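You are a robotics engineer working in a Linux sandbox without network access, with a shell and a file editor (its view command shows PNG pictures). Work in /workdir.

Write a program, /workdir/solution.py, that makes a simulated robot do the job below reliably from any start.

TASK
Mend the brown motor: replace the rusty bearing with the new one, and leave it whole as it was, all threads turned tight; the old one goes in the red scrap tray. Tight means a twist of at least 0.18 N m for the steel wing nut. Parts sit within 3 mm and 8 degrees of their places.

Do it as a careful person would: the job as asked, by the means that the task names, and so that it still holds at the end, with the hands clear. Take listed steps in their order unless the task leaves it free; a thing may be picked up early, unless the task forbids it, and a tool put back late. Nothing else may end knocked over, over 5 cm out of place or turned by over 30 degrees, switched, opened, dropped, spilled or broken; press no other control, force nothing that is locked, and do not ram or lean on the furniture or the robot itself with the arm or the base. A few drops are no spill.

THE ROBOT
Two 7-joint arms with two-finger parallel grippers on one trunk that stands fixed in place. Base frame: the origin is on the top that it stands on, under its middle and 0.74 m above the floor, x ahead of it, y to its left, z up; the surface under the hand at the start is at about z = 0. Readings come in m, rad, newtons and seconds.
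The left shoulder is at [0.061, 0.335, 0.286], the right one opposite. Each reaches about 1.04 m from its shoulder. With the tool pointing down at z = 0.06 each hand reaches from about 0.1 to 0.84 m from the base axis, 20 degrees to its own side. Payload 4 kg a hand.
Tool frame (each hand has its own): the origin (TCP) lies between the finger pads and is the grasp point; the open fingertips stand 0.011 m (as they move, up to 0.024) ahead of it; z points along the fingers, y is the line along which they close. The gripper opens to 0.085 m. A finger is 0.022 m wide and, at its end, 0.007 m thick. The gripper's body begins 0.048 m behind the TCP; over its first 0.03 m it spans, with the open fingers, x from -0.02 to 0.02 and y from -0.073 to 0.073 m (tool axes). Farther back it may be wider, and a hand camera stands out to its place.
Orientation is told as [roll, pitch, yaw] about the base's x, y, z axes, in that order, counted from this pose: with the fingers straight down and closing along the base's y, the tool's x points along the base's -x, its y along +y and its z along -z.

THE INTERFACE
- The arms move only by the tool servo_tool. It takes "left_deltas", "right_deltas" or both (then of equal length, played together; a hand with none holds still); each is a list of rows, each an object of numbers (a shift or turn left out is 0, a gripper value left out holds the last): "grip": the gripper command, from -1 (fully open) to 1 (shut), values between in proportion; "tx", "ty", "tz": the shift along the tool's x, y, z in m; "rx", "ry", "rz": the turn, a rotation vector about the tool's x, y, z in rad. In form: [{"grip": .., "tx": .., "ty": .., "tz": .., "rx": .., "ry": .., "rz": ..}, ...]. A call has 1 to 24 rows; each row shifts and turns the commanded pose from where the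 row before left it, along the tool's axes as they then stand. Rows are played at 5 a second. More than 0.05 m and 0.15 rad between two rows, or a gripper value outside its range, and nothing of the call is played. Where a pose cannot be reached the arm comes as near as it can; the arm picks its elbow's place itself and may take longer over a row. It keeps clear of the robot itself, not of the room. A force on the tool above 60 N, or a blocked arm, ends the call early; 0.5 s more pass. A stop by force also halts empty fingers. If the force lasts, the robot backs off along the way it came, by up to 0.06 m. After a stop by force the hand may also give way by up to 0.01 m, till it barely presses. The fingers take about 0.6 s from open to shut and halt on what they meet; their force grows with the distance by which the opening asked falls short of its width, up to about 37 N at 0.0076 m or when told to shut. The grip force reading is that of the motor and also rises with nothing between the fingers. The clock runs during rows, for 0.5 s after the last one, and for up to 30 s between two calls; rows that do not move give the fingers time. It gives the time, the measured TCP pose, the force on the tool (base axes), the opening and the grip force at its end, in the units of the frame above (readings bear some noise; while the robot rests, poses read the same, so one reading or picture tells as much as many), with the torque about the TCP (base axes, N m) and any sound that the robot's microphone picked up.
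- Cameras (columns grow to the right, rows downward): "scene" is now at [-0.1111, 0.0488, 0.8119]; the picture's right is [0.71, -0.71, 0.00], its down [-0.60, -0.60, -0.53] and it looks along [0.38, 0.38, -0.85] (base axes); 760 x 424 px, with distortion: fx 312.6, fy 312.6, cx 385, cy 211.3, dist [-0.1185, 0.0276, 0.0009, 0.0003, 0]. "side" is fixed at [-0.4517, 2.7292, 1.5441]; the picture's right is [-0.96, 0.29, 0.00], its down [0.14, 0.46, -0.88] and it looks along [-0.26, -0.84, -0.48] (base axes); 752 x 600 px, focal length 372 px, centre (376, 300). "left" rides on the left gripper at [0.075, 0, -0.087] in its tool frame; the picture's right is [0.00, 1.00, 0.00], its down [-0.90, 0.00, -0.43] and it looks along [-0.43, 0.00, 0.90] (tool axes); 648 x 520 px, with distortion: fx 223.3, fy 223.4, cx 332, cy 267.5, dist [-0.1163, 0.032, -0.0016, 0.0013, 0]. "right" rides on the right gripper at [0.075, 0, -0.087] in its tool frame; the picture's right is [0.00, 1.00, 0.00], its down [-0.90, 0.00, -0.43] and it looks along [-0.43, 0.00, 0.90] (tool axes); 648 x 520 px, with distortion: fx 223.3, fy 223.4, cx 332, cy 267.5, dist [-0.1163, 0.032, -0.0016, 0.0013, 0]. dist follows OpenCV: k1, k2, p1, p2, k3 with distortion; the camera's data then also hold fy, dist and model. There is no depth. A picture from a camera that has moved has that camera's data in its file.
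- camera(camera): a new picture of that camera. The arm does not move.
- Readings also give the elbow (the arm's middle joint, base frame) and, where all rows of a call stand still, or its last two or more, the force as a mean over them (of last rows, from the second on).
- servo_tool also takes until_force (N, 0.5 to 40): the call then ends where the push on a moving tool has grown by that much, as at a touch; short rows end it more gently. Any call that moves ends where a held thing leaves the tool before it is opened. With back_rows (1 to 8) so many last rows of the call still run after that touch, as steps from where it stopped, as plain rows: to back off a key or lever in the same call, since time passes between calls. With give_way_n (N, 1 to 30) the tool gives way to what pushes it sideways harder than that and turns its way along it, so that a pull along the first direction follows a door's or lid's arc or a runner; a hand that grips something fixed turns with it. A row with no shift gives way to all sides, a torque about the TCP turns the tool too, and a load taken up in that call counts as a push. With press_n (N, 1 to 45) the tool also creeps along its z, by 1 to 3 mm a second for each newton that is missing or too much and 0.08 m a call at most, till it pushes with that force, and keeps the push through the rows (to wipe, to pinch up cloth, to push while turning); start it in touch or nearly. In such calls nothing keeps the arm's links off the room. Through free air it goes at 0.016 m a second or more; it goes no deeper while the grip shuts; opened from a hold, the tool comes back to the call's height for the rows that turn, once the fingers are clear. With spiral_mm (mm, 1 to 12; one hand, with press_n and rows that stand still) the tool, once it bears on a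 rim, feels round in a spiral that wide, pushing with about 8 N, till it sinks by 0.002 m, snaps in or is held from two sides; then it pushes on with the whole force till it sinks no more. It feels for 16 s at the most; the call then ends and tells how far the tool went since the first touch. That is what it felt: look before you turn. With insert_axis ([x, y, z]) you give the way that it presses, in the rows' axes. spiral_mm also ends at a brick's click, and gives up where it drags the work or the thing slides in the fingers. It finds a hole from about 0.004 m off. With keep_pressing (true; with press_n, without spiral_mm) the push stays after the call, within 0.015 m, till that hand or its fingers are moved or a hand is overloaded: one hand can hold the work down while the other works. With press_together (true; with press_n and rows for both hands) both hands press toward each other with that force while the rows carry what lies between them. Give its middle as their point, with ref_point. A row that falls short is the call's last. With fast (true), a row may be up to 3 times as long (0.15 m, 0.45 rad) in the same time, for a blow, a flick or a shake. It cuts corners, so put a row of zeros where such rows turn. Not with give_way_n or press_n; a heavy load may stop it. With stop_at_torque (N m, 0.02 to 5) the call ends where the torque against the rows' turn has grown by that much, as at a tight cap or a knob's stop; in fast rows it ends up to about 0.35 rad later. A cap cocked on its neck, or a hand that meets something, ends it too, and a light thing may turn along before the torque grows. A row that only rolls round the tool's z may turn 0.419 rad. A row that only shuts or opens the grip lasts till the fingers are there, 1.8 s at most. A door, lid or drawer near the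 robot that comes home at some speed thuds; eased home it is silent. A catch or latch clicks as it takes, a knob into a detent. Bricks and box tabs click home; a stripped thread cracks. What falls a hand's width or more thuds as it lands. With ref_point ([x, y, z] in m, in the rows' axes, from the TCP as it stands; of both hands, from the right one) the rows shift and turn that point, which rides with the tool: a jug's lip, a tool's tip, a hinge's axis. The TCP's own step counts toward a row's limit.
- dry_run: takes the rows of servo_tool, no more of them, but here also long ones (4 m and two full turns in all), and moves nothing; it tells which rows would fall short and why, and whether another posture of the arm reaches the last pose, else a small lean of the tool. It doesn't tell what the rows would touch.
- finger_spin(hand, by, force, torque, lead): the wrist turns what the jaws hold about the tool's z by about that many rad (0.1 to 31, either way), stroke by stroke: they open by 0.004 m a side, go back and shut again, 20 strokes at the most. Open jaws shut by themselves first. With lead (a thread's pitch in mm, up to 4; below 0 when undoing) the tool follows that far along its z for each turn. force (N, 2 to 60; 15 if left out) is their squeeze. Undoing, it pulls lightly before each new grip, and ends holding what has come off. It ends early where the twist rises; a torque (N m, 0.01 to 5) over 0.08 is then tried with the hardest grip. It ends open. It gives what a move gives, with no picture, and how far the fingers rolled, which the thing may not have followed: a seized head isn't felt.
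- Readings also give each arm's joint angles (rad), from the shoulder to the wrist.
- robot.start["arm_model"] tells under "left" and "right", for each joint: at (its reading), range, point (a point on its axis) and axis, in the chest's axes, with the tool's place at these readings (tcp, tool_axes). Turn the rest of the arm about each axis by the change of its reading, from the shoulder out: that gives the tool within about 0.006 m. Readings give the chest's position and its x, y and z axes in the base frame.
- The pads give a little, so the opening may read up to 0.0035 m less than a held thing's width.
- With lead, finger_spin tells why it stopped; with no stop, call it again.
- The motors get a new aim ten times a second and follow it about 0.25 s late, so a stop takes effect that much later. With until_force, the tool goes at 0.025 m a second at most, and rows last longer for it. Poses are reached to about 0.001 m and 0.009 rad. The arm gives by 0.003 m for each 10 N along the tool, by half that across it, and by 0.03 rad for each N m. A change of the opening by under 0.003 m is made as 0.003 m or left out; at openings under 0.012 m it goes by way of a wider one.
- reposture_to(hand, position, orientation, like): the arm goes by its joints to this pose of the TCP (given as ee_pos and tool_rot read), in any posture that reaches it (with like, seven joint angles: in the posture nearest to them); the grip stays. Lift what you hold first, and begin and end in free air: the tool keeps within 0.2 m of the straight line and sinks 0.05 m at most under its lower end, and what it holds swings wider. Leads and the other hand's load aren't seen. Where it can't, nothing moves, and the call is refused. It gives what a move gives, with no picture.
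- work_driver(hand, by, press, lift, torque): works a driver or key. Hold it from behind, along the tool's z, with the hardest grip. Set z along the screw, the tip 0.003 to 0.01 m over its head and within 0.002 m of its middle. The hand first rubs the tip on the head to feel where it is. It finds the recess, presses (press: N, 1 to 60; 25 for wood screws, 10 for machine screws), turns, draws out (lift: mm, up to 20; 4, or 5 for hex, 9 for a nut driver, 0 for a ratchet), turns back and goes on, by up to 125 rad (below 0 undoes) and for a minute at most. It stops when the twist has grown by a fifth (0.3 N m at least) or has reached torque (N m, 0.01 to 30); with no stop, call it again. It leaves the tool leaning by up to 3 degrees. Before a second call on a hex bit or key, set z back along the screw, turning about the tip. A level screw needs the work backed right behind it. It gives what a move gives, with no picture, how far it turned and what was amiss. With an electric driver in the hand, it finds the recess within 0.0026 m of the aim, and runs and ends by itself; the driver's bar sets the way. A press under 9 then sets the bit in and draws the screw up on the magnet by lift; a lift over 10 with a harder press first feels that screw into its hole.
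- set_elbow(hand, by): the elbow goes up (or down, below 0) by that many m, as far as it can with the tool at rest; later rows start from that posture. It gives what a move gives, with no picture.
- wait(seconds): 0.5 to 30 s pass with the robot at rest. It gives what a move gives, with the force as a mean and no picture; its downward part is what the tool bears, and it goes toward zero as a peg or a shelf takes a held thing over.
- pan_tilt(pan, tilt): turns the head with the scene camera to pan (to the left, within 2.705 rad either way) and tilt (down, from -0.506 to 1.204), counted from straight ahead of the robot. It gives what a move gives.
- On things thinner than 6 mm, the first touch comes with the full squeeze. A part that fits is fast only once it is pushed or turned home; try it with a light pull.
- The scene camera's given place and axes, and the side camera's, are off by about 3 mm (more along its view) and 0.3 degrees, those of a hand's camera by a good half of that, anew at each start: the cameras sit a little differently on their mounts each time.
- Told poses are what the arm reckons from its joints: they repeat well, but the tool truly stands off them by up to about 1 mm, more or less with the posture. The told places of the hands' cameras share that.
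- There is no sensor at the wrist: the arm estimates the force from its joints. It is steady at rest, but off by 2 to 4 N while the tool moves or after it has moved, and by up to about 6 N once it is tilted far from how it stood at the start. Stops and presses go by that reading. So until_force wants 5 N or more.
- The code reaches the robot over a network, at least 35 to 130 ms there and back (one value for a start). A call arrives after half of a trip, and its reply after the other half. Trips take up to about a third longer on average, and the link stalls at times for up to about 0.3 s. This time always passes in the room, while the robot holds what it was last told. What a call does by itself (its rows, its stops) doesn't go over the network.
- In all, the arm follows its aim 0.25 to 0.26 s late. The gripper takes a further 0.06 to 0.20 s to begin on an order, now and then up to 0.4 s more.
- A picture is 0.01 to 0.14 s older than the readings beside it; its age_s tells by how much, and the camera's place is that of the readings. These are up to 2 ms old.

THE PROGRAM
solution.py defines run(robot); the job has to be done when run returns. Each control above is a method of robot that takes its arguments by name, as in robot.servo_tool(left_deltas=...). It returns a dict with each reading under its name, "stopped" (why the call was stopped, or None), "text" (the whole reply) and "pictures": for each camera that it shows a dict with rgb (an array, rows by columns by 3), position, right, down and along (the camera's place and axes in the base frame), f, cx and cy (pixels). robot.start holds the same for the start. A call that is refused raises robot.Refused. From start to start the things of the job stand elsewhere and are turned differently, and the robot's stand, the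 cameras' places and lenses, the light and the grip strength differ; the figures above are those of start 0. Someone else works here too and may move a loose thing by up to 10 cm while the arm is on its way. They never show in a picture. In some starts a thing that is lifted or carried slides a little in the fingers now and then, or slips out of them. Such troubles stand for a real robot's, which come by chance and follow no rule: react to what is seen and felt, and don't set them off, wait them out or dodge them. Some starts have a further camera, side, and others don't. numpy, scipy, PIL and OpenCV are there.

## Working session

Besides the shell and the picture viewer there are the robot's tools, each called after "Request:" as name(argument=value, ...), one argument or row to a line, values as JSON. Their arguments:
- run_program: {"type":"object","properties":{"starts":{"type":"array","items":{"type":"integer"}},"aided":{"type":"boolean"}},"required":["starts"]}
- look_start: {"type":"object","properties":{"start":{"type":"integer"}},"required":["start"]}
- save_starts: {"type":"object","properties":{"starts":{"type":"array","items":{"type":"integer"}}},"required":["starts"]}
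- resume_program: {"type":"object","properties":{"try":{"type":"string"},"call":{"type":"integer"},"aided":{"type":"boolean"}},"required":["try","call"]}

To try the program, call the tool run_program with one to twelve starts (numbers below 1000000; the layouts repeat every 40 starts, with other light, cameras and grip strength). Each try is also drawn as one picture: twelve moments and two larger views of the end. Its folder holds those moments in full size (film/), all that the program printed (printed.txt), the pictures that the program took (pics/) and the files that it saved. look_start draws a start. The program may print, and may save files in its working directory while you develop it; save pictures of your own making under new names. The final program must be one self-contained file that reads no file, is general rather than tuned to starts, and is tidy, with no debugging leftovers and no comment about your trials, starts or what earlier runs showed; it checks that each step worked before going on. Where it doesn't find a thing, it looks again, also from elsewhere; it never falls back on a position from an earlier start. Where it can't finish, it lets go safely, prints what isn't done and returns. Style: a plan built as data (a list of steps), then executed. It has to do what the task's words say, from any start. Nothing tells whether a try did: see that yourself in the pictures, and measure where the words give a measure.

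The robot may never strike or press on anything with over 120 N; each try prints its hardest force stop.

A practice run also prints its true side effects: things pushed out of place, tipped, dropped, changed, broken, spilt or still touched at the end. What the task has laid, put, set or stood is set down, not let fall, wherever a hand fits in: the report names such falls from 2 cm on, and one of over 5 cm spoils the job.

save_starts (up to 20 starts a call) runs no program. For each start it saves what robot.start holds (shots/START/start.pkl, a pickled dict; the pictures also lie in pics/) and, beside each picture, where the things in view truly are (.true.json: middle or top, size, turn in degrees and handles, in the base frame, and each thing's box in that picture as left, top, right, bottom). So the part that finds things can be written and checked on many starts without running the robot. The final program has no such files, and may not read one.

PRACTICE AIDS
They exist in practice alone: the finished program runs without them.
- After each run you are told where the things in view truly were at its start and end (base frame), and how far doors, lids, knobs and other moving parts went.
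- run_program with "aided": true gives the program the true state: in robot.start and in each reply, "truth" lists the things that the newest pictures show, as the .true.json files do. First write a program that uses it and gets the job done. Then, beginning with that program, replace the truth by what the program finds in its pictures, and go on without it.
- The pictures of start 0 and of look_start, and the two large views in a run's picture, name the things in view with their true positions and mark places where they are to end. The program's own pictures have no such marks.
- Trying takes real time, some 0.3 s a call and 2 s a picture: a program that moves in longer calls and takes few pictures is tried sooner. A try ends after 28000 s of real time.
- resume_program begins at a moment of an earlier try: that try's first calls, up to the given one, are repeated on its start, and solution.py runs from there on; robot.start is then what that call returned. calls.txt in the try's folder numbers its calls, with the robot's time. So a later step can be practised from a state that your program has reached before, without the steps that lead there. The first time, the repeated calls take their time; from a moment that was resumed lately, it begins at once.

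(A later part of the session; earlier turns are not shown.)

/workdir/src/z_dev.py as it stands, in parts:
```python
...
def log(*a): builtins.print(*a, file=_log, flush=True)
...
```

Request:
run_program(
  starts=[0,2,11],
  aided=true,
)

```text
start 0: the program ran to its end; ended at 945 s after 551 calls; force stops 0; side effects: none; picture: runs/015_start0/film.png
truly, at the start (base frame, m): new bearing middle [0.321, 0.605, 0.015], turned 77.0 degrees; motor top cover middle [0.484, 0.555, 0.072], turned -135.0 degrees; cream canopy middle [0.484, 0.555, 0.108], turned -135.0 degrees; steel wing nut middle [0.546, 0.494, 0.06], turned -135.0 degrees; steel wing nut middle [0.507, 0.639, 0.06], turned -135.0 degrees; steel wing nut middle [0.401, 0.533, 0.06], turned -135.0 degrees; red scrap tray top [0.226, 0.417, 0.013], turned -135.0 degrees; blue work t-shirt middle [0.258, 0.078, 0.044], its own corners (two of the hem, then the upper outer ends) [[0.186, 0.139, 0.003], [0.278, 0.084, 0.002], [0.113, 0.047, 0.012], [0.252, 0.168, 0.001]], the middle of its top edge [0.313, -0.021, 0.004], 12% lying open; ceiling fan motor middle [0.484, 0.555, 0.071], turned -135.0 degrees; ceiling fan job board middle [0.495, 0.544, 0.016], turned -135.0 degrees; red scrap tray middle [0.226, 0.417, 0.02], turned -135.0 degrees; ceiling fan leaflet middle [0.687, 0.331, 0.133], turned -136.0 degrees; bright starting coil middle [0.152, -0.11, 0.034], turned -45.0 degrees; dark running coil middle [0.103, -0.06, 0.034], turned -45.0 degrees
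truly, at the end (base frame, m): motor top cover middle [0.483, 0.555, 0.072], turned -135.0 degrees; cream canopy middle [0.657, 0.602, 0.021], turned -136.0 degrees; steel wing nut middle [0.606, 0.686, 0.018], turned 167.0 degrees; steel wing nut middle [0.578, 0.778, 0.015], turned -176.0 degrees; steel wing nut middle [0.358, 0.48, 0.018], turned -12.0 degrees; rusty bearing middle [0.227, 0.42, 0.019], turned -119.0 degrees; red scrap tray top [0.226, 0.417, 0.013], turned -135.0 degrees; blue work t-shirt middle [0.258, 0.078, 0.044], its own corners (two of the hem, then the upper outer ends) [[0.186, 0.139, 0.003], [0.278, 0.084, 0.002], [0.113, 0.047, 0.012], [0.252, 0.168, 0.001]], the middle of its top edge [0.313, -0.021, 0.004], 12% lying open; yellow duster middle [1.045, 0.73, 0.024], its own corners [[1.059, 0.671, 0.001], [1.152, 0.719, 0.007], [1.097, 0.792, 0.031], [0.891, 0.68, 0.009]], 21% lying open; bright starting coil middle [0.152, -0.11, 0.034], turned -45.0 degrees; ceiling fan motor middle [0.484, 0.555, 0.071], turned -135.0 degrees; dark running coil middle [0.103, -0.06, 0.034], turned -45.0 degrees; ceiling fan leaflet middle [0.687, 0.331, 0.133], turned -136.0 degrees; ceiling fan job board middle [0.495, 0.545, 0.016], turned -135.0 degrees
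set the first wing nut on its stud: stopped in row 9 (left hand): the held thing left the tool; the commanded 
freeing the hand: the first wing nut slipped out
set the first wing nut on its stud: the first wing nut is not to be found
set the first wing nut on its stud: the first wing nut is not to be found
set the first wing nut on its stud: the first wing nut is not to be found
set the first wing nut on its stud: the first wing nut is not to be found
Not done: set the first wing nut on its stud; turn the first wing nut tight; set the second wing nut on its st

start 2: the program ran to its end; ended at 1124 s after 532 calls; force stops 0; side effects: none; picture: runs/015_start2/film.png
truly, at the start (base frame, m): new bearing middle [0.323, 0.518, 0.019], turned 135.0 degrees; motor top cover middle [0.484, 0.555, 0.072], turned -135.0 degrees; cream canopy middle [0.484, 0.555, 0.108], turned -135.0 degrees; steel wing nut middle [0.546, 0.494, 0.06], turned -135.0 degrees; steel wing nut middle [0.507, 0.639, 0.06], turned -135.0 degrees; steel wing nut middle [0.401, 0.533, 0.06], turned -135.0 degrees; red scrap tray top [0.226, 0.417, 0.013], turned -135.0 degrees; blue work t-shirt middle [0.258, 0.078, 0.044], its own corners (two of the hem, then the upper outer ends) [[0.186, 0.139, 0.003], [0.278, 0.084, 0.002], [0.113, 0.047, 0.012], [0.252, 0.168, 0.001]], the middle of its top edge [0.313, -0.021, 0.004], 12% lying open; ceiling fan motor middle [0.484, 0.555, 0.071], turned -135.0 degrees; ceiling fan job board middle [0.495, 0.544, 0.016], turned -135.0 degrees; red scrap tray middle [0.226, 0.417, 0.02], turned -135.0 degrees; bright starting coil middle [0.152, -0.11, 0.034], turned -45.0 degrees; dark running coil middle [0.103, -0.06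, 0.034], turned -45.0 degrees; dark running coil middle [0.117, -0.145, 0.034], turned -45.0 degrees
truly, at the end (base frame, m): motor top cover middle [0.482, 0.555, 0.072], turned -136.0 degrees; cream canopy middle [0.482, 0.554, 0.108], turned -136.0 degrees; steel wing nut middle [0.543, 0.493, 0.06], turned 127.0 degrees; steel wing nut middle [0.506, 0.638, 0.06], turned 156.0 degrees; steel wing nut middle [0.399, 0.533, 0.06], turned 158.0 degrees; rusty bearing middle [0.229, 0.419, 0.019], turned -116.0 degrees; red scrap tray top [0.226, 0.417, 0.013], turned -135.0 degrees; ceiling fan motor middle [0.483, 0.555, 0.071], turned -136.0 degrees; ceiling fan job board middle [0.495, 0.544, 0.016], turned -135.0 degrees; blue work t-shirt middle [0.258, 0.078, 0.044], its own corners (two of the hem, then the upper outer ends) [[0.186, 0.139, 0.003], [0.278, 0.084, 0.002], [0.113, 0.047, 0.012], [0.252, 0.168, 0.001]], the middle of its top edge [0.313, -0.021, 0.004], 12% lying open; red scrap tray middle [0.226, 0.417, 0.02], turned -135.0 degrees; ceiling fan leaflet middle [0.74, 0.324, 0.133], turned -146.0 degrees; bright starting coil middle [0.152, -0.11, 0.034], turned -45.0 degrees; dark running coil middle [0.103, -0.06, 0.034], turned -45.0 degrees; dark running coil middle [0.117, -0.145, 0.034], turned -45.0 degrees
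The motor is mended.

start 11: the program ran to its end; ended at 1095 s after 517 calls; force stops 0; side effects: none; picture: runs/015_start11/film.png
truly, at the start (base frame, m): new bearing middle [0.366, 0.522, 0.015], turned -122.0 degrees; motor top cover middle [0.52, 0.59, 0.072], turned -135.0 degrees; cream canopy middle [0.52, 0.59, 0.108], turned -135.0 degrees; steel wing nut middle [0.581, 0.529, 0.06], turned -135.0 degrees; steel wing nut middle [0.542, 0.674, 0.06], turned -135.0 degrees; steel wing nut middle [0.436, 0.568, 0.06], turned -135.0 degrees; red scrap tray top [0.262, 0.452, 0.013], turned -135.0 degrees; blue work t-shirt middle [0.293, 0.114, 0.044], its own corners (two of the hem, then the upper outer ends) [[0.222, 0.174, 0.003], [0.313, 0.119, 0.002], [0.148, 0.083, 0.012], [0.287, 0.204, 0.001]], the middle of its top edge [0.348, 0.014, 0.004], 12% lying open; ceiling fan motor middle [0.52, 0.59, 0.071], turned -135.0 degrees; bright starting coil middle [0.187, -0.074, 0.034], turned -45.0 degrees; red scrap tray middle [0.262, 0.452, 0.02], turned -135.0 degrees; dark running coil middle [0.138, -0.025, 0.034], turned -45.0 degrees; ceiling fan job board middle [0.53, 0.58, 0.016], turned -135.0 degrees; dark running coil middle [0.152, -0.11, 0.034], turned -45.0 degrees; bright starting coil middle [0.103, -0.06, 0.034], turned -45.0 degrees; bright starting coil middle [0.117, -0.145, 0.034], turned -45.0 degrees
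truly, at the end (base frame, m): motor top cover middle [0.521, 0.59, 0.072], turned -136.0 degrees; cream canopy middle [0.521, 0.59, 0.108], turned -143.0 degrees; steel wing nut middle [0.581, 0.528, 0.06], turned 143.0 degrees; steel wing nut middle [0.544, 0.673, 0.06], turned 133.0 degrees; steel wing nut middle [0.437, 0.569, 0.06], turned 130.0 degrees; rusty bearing middle [0.267, 0.456, 0.019], turned -113.0 degrees; red scrap tray top [0.262, 0.453, 0.013], turned -135.0 degrees; ceiling fan motor middle [0.521, 0.59, 0.071], turned -136.0 degrees; ceiling fan job board middle [0.531, 0.58, 0.016], turned -135.0 degrees; blue work t-shirt middle [0.293, 0.114, 0.044], its own corners (two of the hem, then the upper outer ends) [[0.222, 0.174, 0.003], [0.313, 0.119, 0.002], [0.148, 0.083, 0.012], [0.287, 0.204, 0.001]], the middle of its top edge [0.348, 0.014, 0.004], 12% lying open; bright starting coil middle [0.187, -0.074, 0.034], turned -45.0 degrees; red scrap tray middle [0.262, 0.453, 0.02], turned -135.0 degrees; dark running coil middle [0.138, -0.025, 0.034], turned -45.0 degrees; ceiling fan leaflet middle [0.775, 0.349, 0.133], turned -133.0 degrees; dark running coil middle [0.152, -0.11, 0.034], turned -45.0 degrees; bright starting coil middle [0.103, -0.06, 0.034], turned -45.0 degrees
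fit the new bearing: the new bearing is not on its seat
The motor is mended.
```

```bash
cd /workdir && cat > sec.sh <<'E'
#!/bin/bash
# sec.sh run pattern [maxlines] : log of one step
awk -v p="$2" '/^STEP/{on=($0~p)} on' runs/$1/log.txt | cut -c1-${4:-190} | head -${3:-200}
E
chmod +x sec.sh; grep STEP runs/015_start2/log.txt; ./sec.sh 015_start0 'set the first' 75 260
```

```text
STEP find the motor at call 0 cpu 0
STEP take the canopy off at call 24 cpu 4
STEP take the first wing nut off at call 42 cpu 7
STEP take the second wing nut off at call 87 cpu 8
STEP take the third wing nut off at call 133 cpu 9
STEP look for room for the cover at call 181 cpu 9
STEP take the cover off at call 186 cpu 9
STEP lay the rusty bearing in the red tray at call 205 cpu 26
STEP fit the new bearing at call 225 cpu 27
STEP put the cover back at call 273 cpu 41
STEP set the first wing nut on its stud at call 303 cpu 63
STEP turn the first wing nut tight at call 324 cpu 64
STEP set the second wing nut on its stud at call 363 cpu 65
STEP turn the second wing nut tight at call 386 cpu 66
STEP set the third wing nut on its stud at call 426 cpu 66
STEP turn the third wing nut tight at call 461 cpu 67
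STEP put the canopy back at call 500 cpu 68
STEP set the first wing nut on its stud at call 288 cpu 61
  #289 624s 6r  [408.4 544.7 175.3] r2,-3,-3.002 F0,0,-0 M-0.18 o70.0  
  #290 PIC v46
 =best_match (v46) . 0.0171 [482.4 555.5 48.0] 0.0200 0.0010 -> P([482.4 555.5 48.0] t0.0@0 s0.79)
 =fit_edges (v46) . P([482.4 555.5 48.0] t0.0@0 s0.79) 2 -> P([482.5 555.5 48.0] t0.0@0 s1.00)
  #291 626s 6r  [429.9 628.9 174.6] r2,-5,-3.002 F-0,-1,0 M-0.07 o70.0  
  #292 PIC v47
 =best_match (v47) . 0 [504.2 639.1 64.8] 0.0040 0.0001 -> P([504.4 638.9 64.8] t0.0@0 s0.33)
 >locate first wing nut
  #293 628s 6r  [457.9 703.2 174.6] r2,-5,-3.002 F1,0,-1 M0.00 o70.0  
  #294 PIC v48
 =best_match (v48) . 0.0100 [532.9 713.3 259.6] 0.1200 0.0010 (0.0090 0.0484 0.0510 0.0648) -> P([530.9 714.3 9.0] t0.0@0 s0.27)
  #295 630s 5r  [526.2 713.7 174.4] r2,-5,-3.002 F-1,-1,-0 M-0.14 o70.0  
  #296 PIC v49
 =best_match (v48 v49) . 0.0100 [530.9 714.3 9.0] 0.0250 0.0010 . -> P([530.9 714.3 9.0] t0.0@0 s0.27)
 =best_match (v48 v49) . 0.0100 [530.9 714.3 9.0] 0.0040 0.0004 [6.0 9.0 12.0] ([0.0 0.0 1000.0]) -> P([531.3 713.9 9.0] t0.0@0 s0.27)
 =best_match (v48 v49) . 0.0100 [531.3 713.9 9.0] 0.0040 0.0004 . ([0.0 0.0 1000.0]) -> P([531.3 713.9 9.0] t0.0@0 s0.27)
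  #297 632s 5r  [457.2 703.9 174.7] r2,-5,-3.002 F1,0,-0 M-0.19 o70.0  
  #298 PIC v50
 =best_match (v50) . 0.0100 [531.3 713.9 9.0] 0.0040 0.0002 -> P([530.7 713.9 9.0] t0.0@0 s0.28)
 =wing_angle v50 [530.7 713.9 9.0] -> 2.9400
 >close_on first wing nut P([530.7 713.9 9.0] t0.0@0 s0.28) -3.3432
  #299 634s 1r  [457.3 703.9 174.8] r2,-5,-3.002 F1,0,-0 M-0.18 o24.0  
  #300 636s 9r  [530.7 713.7 60.1] r4,-6,2.941 F-1,-0,1 M-0.01 o24.0  
 >settle [530.7 713.9 61.0] .
  #301 637s 2r  [530.7 713.6 61.3] r4,-6,2.941 F-1,-1,1 M-0.06 o24.0  
  #302 639s 7r until_=8 [530.6 713.3 35.8] r4,-6,2.941 F0,1,1 M-0.22 o24.0  
 >settle [530.7 713.9 36.0] .
  #303 640s 1r  [530.7 713.4 35.9] r3,-7,2.932 F-0,1,1 M-0.29 o12.7  
  #304 642s 9r  [531.3 714.1 130.8] r2,-5,2.932 F-0,-1,1 M-0.15 o0.0 stopped in row 9 (left hand): the held thing left the tool; the commanded pose is now the   T:stenut[577.0 774.0 15.0]t98y-176 rel[45.7 59.9 -115.8]
!! set the first wing nut on its stud: stopped in row 9 (left hand): the held thing left the tool; the commanded pose is now the measured one
 >recover 
  #305 643s 0r second=0.5 [531.3 714.1 130.8] r4,-7,2.932 F-1,-1,0 M-0.18 o0.0   T:stenut[578.0 778.0 15.0]t118y-176 rel[46.7 63.9 -115.8]
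  #306 645s 0r second=1.5 [531.2 714.1 130.8] r4,-7,2.932 F-1,-1,0 M-0.18 o0.0  
!! freeing the hand: the first wing nut slipped out
 >recover 
  #307 646s 0r second=0.5 [531.2 714.1 130.8] r4,-7,2.932 F-1,-1,0 M-0.18 o0.0  
  #308 647s 1r  [531.2 714.1 130.8] r4,-7,2.932 F-1,-1,0 M-0.18 o12.0  
  #309 648s 3r  [531.2 713.8 174.7] r4,-7,2.932 F-0,-0,1 M-0.09 o12.0  
  #310 651s 11r  [409.2 545.1 175.5] r-2,-9,-3.002 F0,1,-0 M-0.19 o12.0  
  #311 PIC v51
 =best_match (v51) . 0.0171 [482.5 555.5 48.0] 0.0200 0.0010 -> P([482.5 555.5 48.0] t0.0@0 s0.79)
 =fit_edges (v51) . P([482.5 555.5 48.0] t0.0@0 s0.79) 2 -> P([482.5 555.6 48.0] t0.0@0 s1.00)
  #312 653s 6r  [430.2 629.1 175.0] r3,-4,-3.004 F0,-1,-1 M-0.20 o12.0  
  #313 PIC v52
 =best_match (v52) . 0 [504.2 639.2 64.8] 0.0040 0.0001 -> P([504.3 639.1 64.8] t0.0@0 s0.33)
 >locate first wing nut
  #314 655s 6r  [457.2 703.5 175.3] r3,-4,-3.004 F-1,-1,-2 M0.15 o12.0  
  #315 PIC v53
 =best_match (v53) . 0.0100 [532.3 714.0 260.4] 0.1200 0.0010 (0.0090 0.0484 0.0510 0.0648) -> P([504.3 640.0 48.4] t0.0@0 s0.26)
  #316 657s 6r  [430.2 629.5 176.0] r3,-4,-3.004 F-1,0,-1 M-0.05 o12.0  
  #317 PIC v54
  #318 659s 5r  [499.5 638.7 175.2] r3,-4,-3.004 F-1,0,-0 M-0.28 o12.0  
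  #319 PIC v55
 =best_match (v54 v55) . 0.0100 [504.3 640.0 48.4] 0.0250 0.0010 . -> P([493.3 615.0 69.0] t0.0@0 s0.13)
 =best_match (v54 v55) . 0.0100 [493.3 615.0 69.0] 0.0040 0.0004 [66.0 69.0 72.0] ([0.0 0.0 1000.0]) -> P([492.9 613.8 66.0] t0.0@0 s0.14)
 =best_match (v54 v55) . 0.0100 [492.9 613.8 66.0] 0.0040 0.0004 . ([0.0 0.0 1000.0]) -> P([493.3 613.0 63.0] t0.0@0 s0.15)
  #320 662s 12r  [307.0 421.6 270.7] r3,-4,-3.004 F-0,1,-1 M0.00 o12.0  
  #321 PIC v56
 =best_match (v56) . 0.0100 [382.1 431.7 356.0] 0.2200 0.0010 (0.0090 0.0484 0.0510 0.0648) -> P([181.1 461.7 9.0] t0.0@0 s0.29)
  #322 665s 9r  [106.5 452.1 176.1] r147,-84,-3.010 F0,-1,-0 M-0.01 o12.0  
  #323 PIC v57
  #324 667s 6r  [176.6 460.3 175.8] r2,-7,-3.002 F-1,-2,-0 M-0.31 o12.0  
  #325 PIC v58
 =best_match (v57 v58) . 0.0100 [181.1 461.7 9.0] 0.0250 0.0010 . -> P([171.1 446.7 13.0] t0.0@0 s0.13)
 =best_match (v57 v58) . 0.0100 [171.1 446.7 13.0] 0.0040 0.0004 [10.0 13.0 16.0] ([0.0 0.0 1000.0]) -> P([171.5 447.1 13.0] t0.0@0 s0.13)
 =best_match (v57 v58) . 0.0100 [171.5 447.1 13.0] 0.0040 0.0004 . ([0.0 0.0 1000.0]) -> P([171.5 447.1 13.0] t0.0@0 s0.13)
  #326 671s 15r  [534.4 645.5 269.2] r2,0,-3.002 F1,0,1 M0.00 o12.0  
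  #327 PIC v59
 =best_match (v59) . 0.0100 [609.1 655.7 354.5] 0.2200 0.0010 (0.0090 0.0484 0.0510 0.0648) -> P([536.1 474.7 9.0] t0.0@0 s0.27)
  #328 674s 9r  [460.6 463.8 174.8] r2,2,-3.002 F-1,-1,1 M-0.22 o12.0  
  #329 PIC v60
  #330 676s 6r  [530.9 473.7 174.6] r2,0,-3.002 F0,-2,-1 M-0.08 o12.0  
  #331 PIC v61
 =best_match (v60 v61) . 0.0100 [536.1 474.7 9.0] 0.0250 0.0010 . -> P([542.1 497.7 37.0] t0.0@0 s0.11)
```

View /workdir/runs/015_start0/film.png

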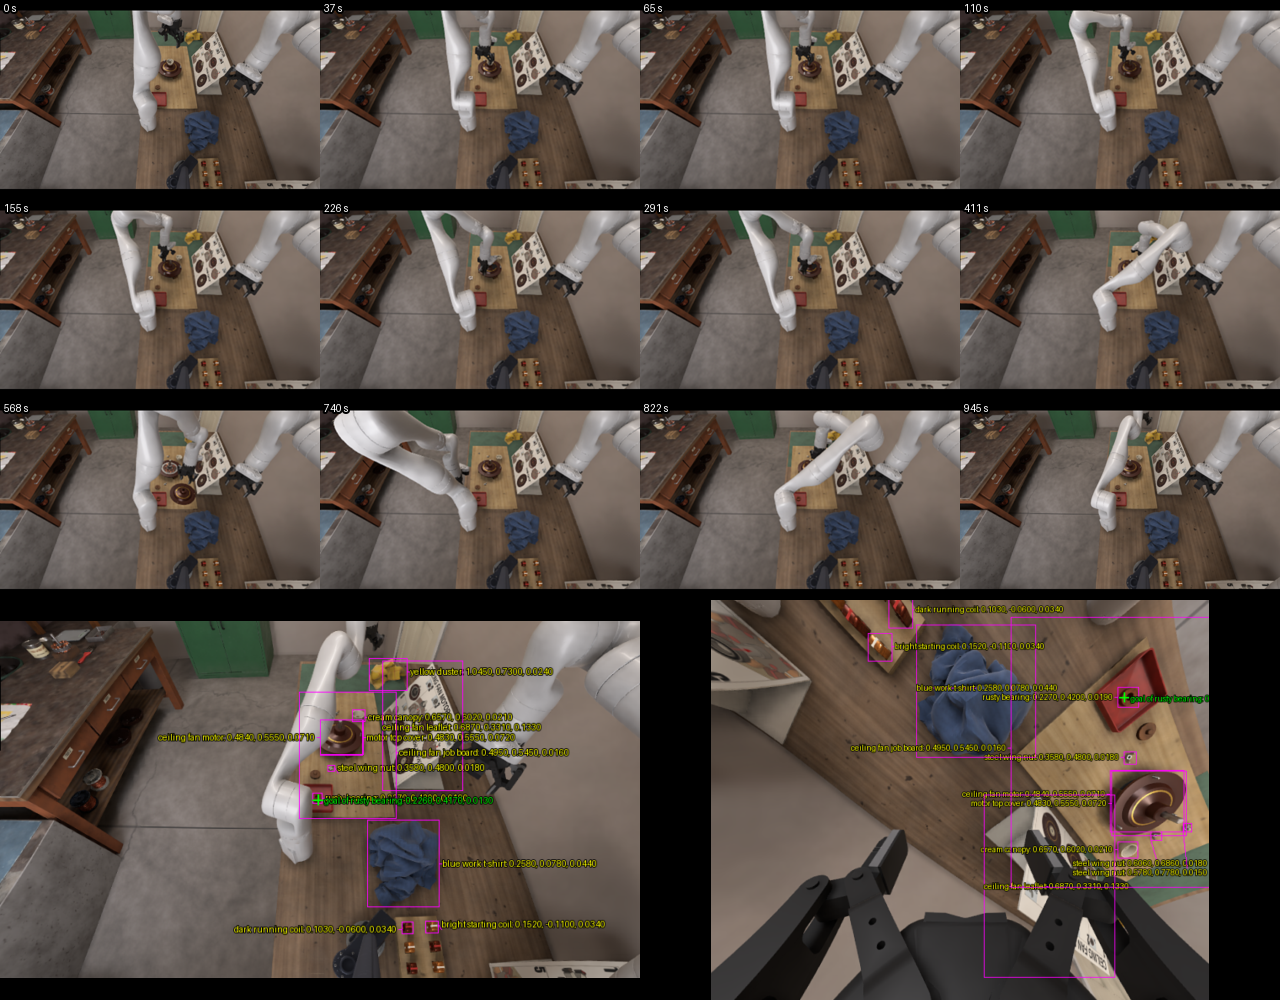

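```bash
cd /workdir && ./sec.sh 015_start2 'cover off|rusty|new bearing|cover back' 230 175 | grep -v "0.0040 0.0004" | grep -v PIC
```

```text
STEP take the cover off at call 186 cpu 9
 >locate cover
  #187 428s 8r  [408.4 550.5 175.7] r0,0,-3.071 F1,0,1 M0.13 o24.0  
 =best_match (v22) . 0.0171 [482.2 556.0 263.9] 0.1200 0.0010 (0.0090 0.0480 0.0484 0.0648) -> P([483.2 555.0 48.0] t0.0@0 s0.78)
  #189 430s 5r  [478.5 554.6 175.4] r0,-2,-3.071 F0,-0,2 M0.12 o24.0  
 =best_match (v22 v23) . 0.0171 [483.2 555.0 48.0] 0.0250 0.0010 . -> P([483.2 555.0 49.0] t0.0@0 s0.76)
 =fit_edges (v22 v23) . P([482.8 554.6 47.0] t0.0@0 s0.77) 5 -> P([483.0 554.8 47.8] t0.2@-26 s0.91)
 =grip_yaw cover P([483.0 554.8 47.8] t0.2@-26 s0.91) -> -3.0750
 >close_on cover P([483.0 554.8 47.8] t0.2@-26 s0.91) -3.0750
  #191 439s 1r  [478.5 554.6 175.4] r0,-2,-3.071 F0,-0,2 M0.11 o70.5  
  #192 440s 4r  [482.6 555.2 124.9] r0,-2,-3.071 F-1,-1,1 M0.04 o70.5  
 >settle [483.1 554.8 124.8] .
  #193 442s 6r until_=8 [482.3 555.3 99.4] r0,-2,-3.071 F-1,-1,1 M0.03 o70.5  
 >settle [483.1 554.8 99.8] .
  #194 443s 2r  [483.3 554.5 99.5] r0,-2,-3.071 F-1,-0,1 M0.00 o70.5  
  #195 444s 1r  [483.8 554.8 99.5] r0,-2,-3.073 F0,-1,1 M-0.09 o44.4  
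 =free_spot cover () -> [389.8 332.9 9.0]
 >lay_down [389.8 332.9 9.0] -3.0750
  #196 447s 8r  [483.4 554.9 193.4] r0,-2,-3.073 F0,-2,-4 M-0.03 o44.4  
  #197 451s 19r  [389.1 333.7 79.2] r0,-2,-3.073 F0,-1,-2 M0.09 o44.4  
  #198 454s 12r until_=6 [389.4 333.5 60.9] r0,-2,-3.073 F0,-2,-1 M0.10 o44.4 TOUCH 
  #199 455s 1r  [389.5 333.4 60.9] r0,-2,-3.073 F1,-1,2 M0.09 o69.9  
  #200 456s 3r  [389.1 333.8 91.0] r0,0,-3.073 F-0,0,1 M0.04 o69.9  
 >locate cover
  #201 457s 1r  [389.7 333.7 96.6] r0,0,-3.073 F-2,-0,-0 M0.09 o69.9  
  #202 458s 6r  [315.2 328.7 175.3] r0,-2,-3.073 F-1,0,1 M0.09 o69.9  
 =best_match (v24) . 0.0171 [389.0 334.2 263.3] 0.1200 0.0010 (0.0090 0.0480 0.0484 0.0648) -> P([389.0 334.2 9.0] t0.0@0 s0.75)
  #204 461s 5r  [384.1 333.9 174.3] r0,-2,-3.073 F-3,0,1 M0.07 o69.9  
 =best_match (v24 v25) . 0.0171 [389.0 334.2 9.0] 0.0250 0.0010 . -> P([389.0 333.2 9.0] t0.0@0 s0.73)
 =fit_edges (v24 v25) . P([388.6 333.6 7.0] t0.0@0 s0.74) 5 -> P([388.9 333.7 8.8] t0.3@-38 s0.93)
STEP lay the rusty bearing in the red tray at call 205 cpu 26
  #206 470s 7r  [305.7 426.9 270.1] r0,-2,-3.073 F-0,0,1 M0.10 o69.9  
 =find_tray v26 [379.4 432.1 358.4] 0.3000 -> [225.9 417.6 13.0]
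 >locate rusty bearing
  #208 472s 8r  [409.5 549.8 175.2] r0,-2,-3.073 F1,-1,2 M0.09 o69.9  
 =best_match (v27) . 0.0110 [483.3 555.5 263.8] 0.1200 0.0010 (0.0090 0.0484 0.0648 0.0680) -> P([483.3 554.5 64.8] t0.0@0 s0.38)
  #210 474s 5r  [478.9 553.7 174.7] r0,-2,-3.073 F-0,-2,1 M-0.04 o69.9  
 =best_match (v27 v28) . 0.0110 [483.3 554.5 64.8] 0.0250 0.0010 . -> P([483.3 554.5 61.0] t0.0@0 s0.33)
 =grip_yaw rusty bearing P([483.3 554.5 61.0] t0.0@0 s0.33) -> -3.0750
 >close_on rusty bearing P([483.3 554.5 61.0] t0.0@0 s0.33) -3.0750
  #212 476s 1r  [478.8 553.7 174.8] r0,-2,-3.073 F-0,-2,1 M-0.04 o50.1  
  #213 478s 5r  [483.1 555.0 109.7] r0,-2,-3.073 F0,-0,2 M0.22 o50.1  
 >settle [483.3 554.5 110.0] .
  #214 479s 6r until_=8 [483.2 554.5 84.7] r0,-2,-3.073 F0,0,1 M0.12 o50.1  
 >settle [483.3 554.5 85.0] .
  #215 481s 1r  [483.3 554.5 84.9] r0,-2,-3.073 F-0,0,1 M0.12 o33.9  
  #216 483s 7r  [483.0 554.2 166.3] r0,-2,-3.073 F-0,0,-1 M0.03 o33.9  
  #217 488s 24r  [198.9 404.6 161.7] r2,-112,-2.684 F1,-1,0 M0.07 o33.9   T:rusbea[199.0 404.0 150.0]t6y-112 rel[0.1 -0.6 -11.7]
 =find_tray v29 [225.9 417.6 13.0] 0.2000 -> [223.9 416.6 13.0]
 >lay_down [231.1 420.2 13.0] -2.6806
  #219 491s 8r  [230.7 419.9 57.8] r0,-216,-2.679 F-0,-1,-1 M0.19 o33.9   T:rusbea[229.0 419.0 46.0]t12y-111 rel[-1.7 -0.9 -11.8]
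  #220 493s 13r until_=6 [230.7 419.9 37.7] r0,-216,-2.679 F0,-0,5 M0.14 o33.9 TOUCH 
  #221 494s 1r  [230.6 419.9 37.6] r0,-216,-2.679 F-1,0,2 M0.17 o49.5   T:rusbea[229.0 419.0 19.0]t0y-116 rel[-1.6 -0.9 -18.6]
  #222 495s 2r  [230.6 419.9 68.0] r0,-215,-2.679 F-2,-2,0 M0.09 o49.5  
  #223 496s 1r  [230.5 420.5 72.9] r0,-215,-2.679 F-0,-1,0 M0.06 o49.5  
  #224 498s 10r  [149.6 412.2 200.4] r38,-63,-3.079 F2,-1,-0 M0.09 o49.5  
 =find_tray v30 [228.5 421.0 283.7] 0.3000 -> [225.5 417.0 13.0]
 =best_match (v30) . 0.0110 [225.5 417.0 13.0] 0.0400 0.0010 -> P([228.5 419.0 13.0] t0.0@0 s0.39)
STEP fit the new bearing at call 225 cpu 27
  #226 502s 12r  [409.2 548.7 174.5] r-2,-2,-3.077 F-1,-2,2 M0.12 o49.5  
 =best_match (v31) . 0.0000 [483.7 554.6 48.4] 0.0200 0.0010 -> P([483.7 554.6 48.4] t0.0@0 s1.19)
 =fit_edges (v31) . P([483.7 554.6 48.4] t0.0@0 s1.19) 2 -> P([483.2 554.6 48.4] t0.0@0 s1.00)
 >locate new bearing
  #228 504s 8r  [305.6 426.7 269.8] r-2,-2,-3.077 F-0,-1,1 M0.10 o49.5  
 =best_match (v32) . 0.0110 [379.5 431.7 357.9] 0.2200 0.0010 (0.0090 0.0484 0.0648 0.0680) -> P([376.5 547.7 9.0] t0.0@0 s0.62)
  #230 507s 7r  [301.2 542.3 174.4] r-2,-2,-3.077 F-0,-2,-0 M0.19 o49.5  
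  #232 509s 6r  [371.6 546.5 174.6] r-2,-2,-3.077 F-0,-2,1 M0.02 o49.5  
 =best_match (v33 v34) . 0.0110 [376.5 547.7 9.0] 0.0250 0.0010 . -> P([376.5 546.7 9.0] t0.0@0 s0.60)
 =fit_edges (v33 v34) . P([379.2 547.1 13.3] t14.3@180 s0.67) 5 -> P([377.1 546.7 10.4] t4.0@132 s0.79)
 =grip_yaw new bearing P([377.1 546.7 10.4] t4.0@132 s0.79) -> -3.0750
 >close_on new bearing P([377.1 546.7 10.4] t4.0@132 s0.79) -3.0750
  #234 514s 1r  [371.6 546.5 174.7] r-2,-2,-3.077 F-0,-2,1 M0.02 o49.5  
  #235 515s 6r  [376.6 547.0 59.6] r-2,-3,-3.077 F0,0,1 M0.08 o49.5  
 >settle [376.9 547.0 60.4] .
  #236 516s 2r  [376.7 547.1 59.9] r-2,-2,-3.077 F0,0,1 M0.08 o49.5  
  #237 518s 7r until_=8 [376.6 547.2 34.7] r0,-3,-3.077 F-1,-1,1 M0.10 o49.5  
 >settle [376.9 547.0 35.4] .
  #238 520s 1r  [376.7 547.3 34.9] r0,-2,-3.077 F-1,-1,1 M0.10 o34.8  
  #239 522s 7r  [376.4 546.8 112.2] r-2,-2,-3.077 F-0,-0,-1 M0.17 o34.8   T:newbea[376.0 547.0 91.0]t52y112 rel[-0.4 0.2 -21.2]
  #240 523s 5r  [374.7 547.4 77.4] r-2,-2,-3.075 F-3,-1,8 M0.19 o34.8   T:newbea[374.0 547.0 57.0]t42y116 rel[-0.7 -0.4 -20.4]
 =best_match (v35) . 0.0110 [375.1 547.5 52.9] 0.0120 0.0006 . ([-46.4 50.1 997.7]) -> P([382.2 547.5 59.2] t3.9@133 s0.71)
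 =fit_edges (v35) . P([382.2 547.5 59.2] t3.9@133 s0.71) 5 -> P([369.7 547.1 54.0] t43.1@2 s1.00)
 =free_spot new bearing () -> [599.8 732.9 9.0]
 >lay_down [599.8 732.9 9.0] -3.0750
  #242 525s 3r  [376.8 547.5 107.7] r-2,-2,-3.077 F-0,-1,-0 M0.20 o34.8  
  #243 530s 23r  [600.6 732.3 61.8] r0,-2,-3.077 F0,0,1 M0.16 o34.8  
  #244 532s 15r until_=6 [600.9 732.6 44.0] r0,-2,-3.077 F-0,-2,2 M0.15 o34.8 TOUCH 
  #245 534s 1r  [600.9 732.6 44.0] r0,-2,-3.077 F-0,-2,2 M0.15 o50.4   T:newbea[593.0 732.0 15.0]t0y121 rel[-7.9 -0.6 -29.0]
  #246 535s 3r  [600.7 732.2 74.5] r-2,-2,-3.077 F-0,0,-1 M0.04 o50.4  
 >locate new bearing
  #247 536s 6r  [525.7 727.3 175.7] r0,-4,-3.077 F1,-1,1 M0.02 o50.4  
 =best_match (v36) . 0.0110 [599.5 732.4 263.6] 0.1200 0.0010 (0.0090 0.0484 0.0648 0.0680) -> P([592.5 732.4 9.0] t0.0@0 s0.88)
  #249 539s 5r  [587.9 731.7 175.4] r0,-2,-3.077 F-0,-1,1 M0.08 o50.4  
 =best_match (v36 v37) . 0.0110 [592.5 732.4 9.0] 0.0250 0.0010 . -> P([592.5 732.4 9.0] t0.0@0 s0.87)
 =fit_edges (v36 v37) . P([592.1 732.4 8.0] t0.0@0 s0.91) 5 -> P([591.7 732.7 7.9] t2.2@-8 s1.00)
 =grip_yaw new bearing P([591.7 732.7 7.9] t2.2@-8 s1.00) -> -3.0750
 >close_on new bearing P([591.7 732.7 7.9] t2.2@-8 s1.00) -3.0750
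  #251 543s 1r  [587.8 731.8 175.4] r0,-2,-3.077 F-0,-1,1 M0.07 o50.4  
  #252 545s 6r  [591.6 732.4 58.4] r0,-2,-3.077 F1,0,0 M0.10 o50.4  
 >settle [591.9 732.6 58.0] .
  #253 546s 6r until_=8 [591.4 732.5 32.8] r0,-4,-3.077 F-1,-0,3 M0.18 o50.4  
 >settle [591.9 732.6 33.0] .
  #254 548s 1r  [591.2 732.6 33.6] r0,-4,-3.077 F0,1,1 M0.17 o34.5  
  #255 550s 4r  [591.7 732.7 73.8] r0,-4,-3.077 F-0,-1,0 M0.08 o34.5  
  #256 551s 4r  [591.7 732.8 74.1] r0,-4,-3.077 F0,-0,2 M0.09 o34.5  
 =best_match (v38) . 0.0110 [592.2 732.8 48.4] 0.0120 0.0006 . ([37.4 -5.4 999.3]) -> P([591.2 732.9 48.4] t2.2@-8 s0.84)
 =fit_edges (v38) . P([591.2 732.9 48.4] t2.2@-8 s0.84) 5 -> P([593.1 732.9 50.4] t0.4@-4 s1.00)
 >hold_over_shaft -3.0750
  #258 555s 17r  [483.4 554.7 166.9] r0,-4,-3.077 F1,-0,1 M0.09 o34.5  
 =best_match (v39) . 0.0110 [484.8 554.8 143.2] 0.0120 0.0006 . ([6.3 -0.5 1000.0]) -> P([483.5 554.8 141.2] t0.4@-4 s0.82)
 =fit_edges (v39) . P([483.5 554.8 141.2] t0.4@-4 s0.82) 5 -> P([484.8 554.8 143.2] t0.2@-13 s0.99)
 =best_match (v39) . 0.0000 [483.2 554.6 48.4] 0.0200 0.0010 -> P([483.2 554.6 48.4] t0.0@0 s1.04)
 =fit_edges (v39) . P([483.2 554.6 48.4] t0.0@0 s1.04) 2 -> P([483.5 554.6 48.4] t0.0@0 s0.83)
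 >settle [482.0 554.4 165.7] .
  #260 556s 2r  [482.8 554.0 165.5] r0,-4,-3.077 F1,0,2 M0.16 o34.5  
  #261 557s 2r  [481.9 554.7 165.5] r0,-4,-3.077 F0,-1,0 M0.14 o34.5  
 >settle [482.0 554.4 159.7] .
  #262 558s 2r  [481.4 553.8 159.9] r0,-4,-3.077 F0,-1,0 M0.18 o34.5  
  #263 559s 2r  [482.0 554.7 159.8] r0,-4,-3.077 F0,-1,0 M0.16 o34.5  
 >slide_home 
  #264 562s 8r until_=6 [482.2 554.5 147.2] r0,-4,-3.077 F2,-2,-1 M0.14 o34.5  
  #265 564s 12r until_=6 [482.2 554.7 97.8] r2,-2,-3.077 F2,-2,2 M0.15 o34.5  
  #266 566s 8r until_=6 [482.4 554.8 92.9] r0,-2,-3.077 F2,-2,1 M0.13 o34.5 TOUCH 
  #267 567s 1r  [482.0 555.1 92.7] r0,-2,-3.077 F-0,-2,2 M0.11 o50.4  
  #268 568s 2r  [481.9 554.4 123.0] r0,-2,-3.077 F-0,0,1 M0.02 o50.4  
 >locate new bearing
  #269 569s 1r  [482.7 555.2 166.4] r-2,0,-3.077 F1,-0,2 M0.11 o50.4  
  #270 571s 6r  [408.6 549.6 175.1] r0,-2,-3.077 F3,-1,2 M0.01 o50.4  
 =best_match (v40) . 0.0110 [482.5 554.9 263.0] 0.1200 0.0010 (0.0090 0.0484 0.0648 0.0680) -> P([483.5 554.9 68.0] t0.0@0 s0.87)
  #272 573s 6r  [478.1 554.0 174.8] r0,-2,-3.077 F1,-2,1 M0.11 o50.4  
 =best_match (v40 v41) . 0.0110 [483.5 554.9 68.0] 0.0250 0.0010 . -> P([483.5 554.9 69.0] t0.0@0 s0.75)
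 =fit_edges (v40 v41) . P([483.5 554.9 68.0] t0.0@0 s0.78) 5 -> P([482.9 555.0 68.9] t3.4@2 s0.86)
STEP put the cover back at call 273 cpu 41
  #274 578s 5r  [408.3 550.2 175.1] r0,-2,-3.077 F1,-0,1 M0.09 o50.4  
 =best_match (v42) . 0.0000 [483.5 554.6 48.4] 0.0200 0.0010 -> P([483.5 554.6 48.4] t0.0@0 s1.19)
 =fit_edges (v42) . P([483.5 554.6 48.4] t0.0@0 s1.19) 2 -> P([483.3 554.7 48.4] t0.0@0 s1.00)
 =threefold_angle v42 . [483.3 554.7 61.8] -> (1.3100 0.6713)
 >locate cover
  #276 581s 10r  [313.4 328.9 175.2] r0,-2,-3.077 F0,1,0 M0.12 o50.4  
 =best_match (v43) . 0.0171 [387.3 334.1 263.3] 0.1200 0.0010 (0.0090 0.0480 0.0484 0.0648) -> P([389.3 334.1 9.0] t0.0@0 s0.75)
  #278 584s 6r  [383.5 334.3 175.1] r0,-2,-3.077 F-1,-1,2 M0.02 o50.4  
 =best_match (v43 v44) . 0.0171 [389.3 334.1 9.0] 0.0250 0.0010 . -> P([389.3 334.1 9.0] t0.0@0 s0.73)
 =fit_edges (v43 v44) . P([388.9 333.7 8.0] t0.0@0 s0.74) 5 -> P([388.9 333.8 9.0] t0.2@-63 s0.93)
 =grip_yaw cover P([388.9 333.8 9.0] t0.2@-63 s0.93) -> -3.0750
 >close_on cover P([388.9 333.8 9.0] t0.2@-63 s0.93) -3.0750
  #280 593s 1r  [383.5 334.3 175.1] r0,-2,-3.077 F-1,-1,2 M0.01 o70.5  
  #281 595s 5r  [387.9 333.8 85.8] r0,-2,-3.077 F1,-1,1 M0.08 o70.5  
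 >settle [389.0 333.7 86.0] .
  #282 596s 2r  [389.5 333.9 85.9] r0,-2,-3.077 F0,-1,1 M0.06 o70.5  
  #283 598s 7r until_=8 [388.8 333.4 60.4] r0,-4,-3.077 F1,0,1 M0.09 o70.5  
 >settle [389.0 333.7 61.0] .
  #284 599s 1r  [388.8 333.2 60.5] r2,-4,-3.077 F-0,-1,4 M-0.08 o44.4  
  #285 600s 3r  [388.7 333.7 94.1] r0,-2,-3.077 F-1,1,-3 M0.04 o44.4  
  #286 602s 4r  [389.2 333.1 100.1] r0,-2,-3.077 F1,-2,-3 M0.04 o44.4  
 =best_match (v45) . 0.0171 [389.5 333.1 48.6] 0.0120 0.0006 . ([-0.1 -5.5 1000.0]) -> P([388.9 333.2 48.6] t0.3@-91 s0.53)
 =fit_edges (v45) . P([388.9 333.2 48.6] t0.3@-91 s0.53) 5 -> P([389.0 333.1 48.7] t0.2@-29 s0.63)
 >hold_over_shaft -3.0750
  #288 608s 19r  [484.0 554.2 192.7] r0,-4,-3.077 F1,-2,-1 M0.02 o44.4  
 =best_match (v46) . 0.0171 [483.7 554.2 141.3] 0.0120 0.0006 . ([4.5 -1.3 1000.0]) -> P([484.3 554.2 141.3] t0.3@-16 s0.56)
 =fit_edges (v46) . P([484.3 554.2 141.3] t0.3@-16 s0.56) 5 -> P([484.2 554.0 141.5] t0.2@-17 s0.70)
 =threefold_angle v46 . [484.3 554.0 143.0] [2.8 -0.9 1000.0] -> (1.3100 0.7188)
 >settle [482.8 554.8 193.2] .
  #290 610s 2r  [483.2 554.7 192.5] r0,-4,-3.077 F0,-2,-1 M0.03 o44.4  
 >settle [482.8 554.8 143.2] .
  #291 612s 3r  [483.4 554.9 141.8] r0,-4,-3.077 F-1,-0,-2 M0.05 o44.4  
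  #292 613s 2r  [483.6 554.9 143.4] r0,-2,-3.077 F-0,-0,-2 M0.05 o44.4  
  #293 614s 2r  [483.5 554.9 143.2] r0,-4,-3.077 F-0,0,-2 M0.05 o44.4  
 >slide_home 
  #294 616s 8r until_=6 [483.2 554.3 131.7] r0,-4,-3.077 F-0,-0,-2 M0.02 o44.4  
  #295 617s 4r until_=6 [483.1 554.9 121.5] r0,-4,-3.077 F-1,-0,-0 M0.05 o44.4  
  #296 621s 16r until_=6 [483.4 554.5 99.4] r0,-2,-3.077 F1,-0,-2 M0.00 o44.4 TOUCH 
  #297 622s 1r  [483.5 554.5 99.5] r0,-2,-3.077 F1,0,1 M0.01 o69.9  
  #298 623s 3r  [483.2 555.1 129.5] r0,-2,-3.077 F-0,0,-0 M0.03 o69.9  
 >locate cover
  #299 624s 1r  [482.8 554.6 166.5] r0,-2,-3.077 F-1,-2,0 M0.00 o69.9  
  #300 626s 6r  [409.1 549.8 174.7] r0,-2,-3.077 F1,-1,2 M0.08 o69.9  
 =best_match (v47) . 0.0171 [483.1 555.2 263.0] 0.1200 0.0010 (0.0090 0.0480 0.0484 0.0648) -> P([483.1 554.2 48.0] t0.0@0 s0.78)
  #302 628s 5r  [478.2 553.8 174.3] r0,-2,-3.077 F0,-2,1 M0.08 o69.9  
 =best_match (v47 v48) . 0.0171 [483.1 554.2 48.0] 0.0250 0.0010 . -> P([483.1 554.2 45.0] t0.0@0 s0.75)
 =fit_edges (v47 v48) . P([483.1 554.6 47.0] t0.0@0 s0.77) 5 -> P([483.4 554.8 47.9] t0.2@-33 s0.92)
```

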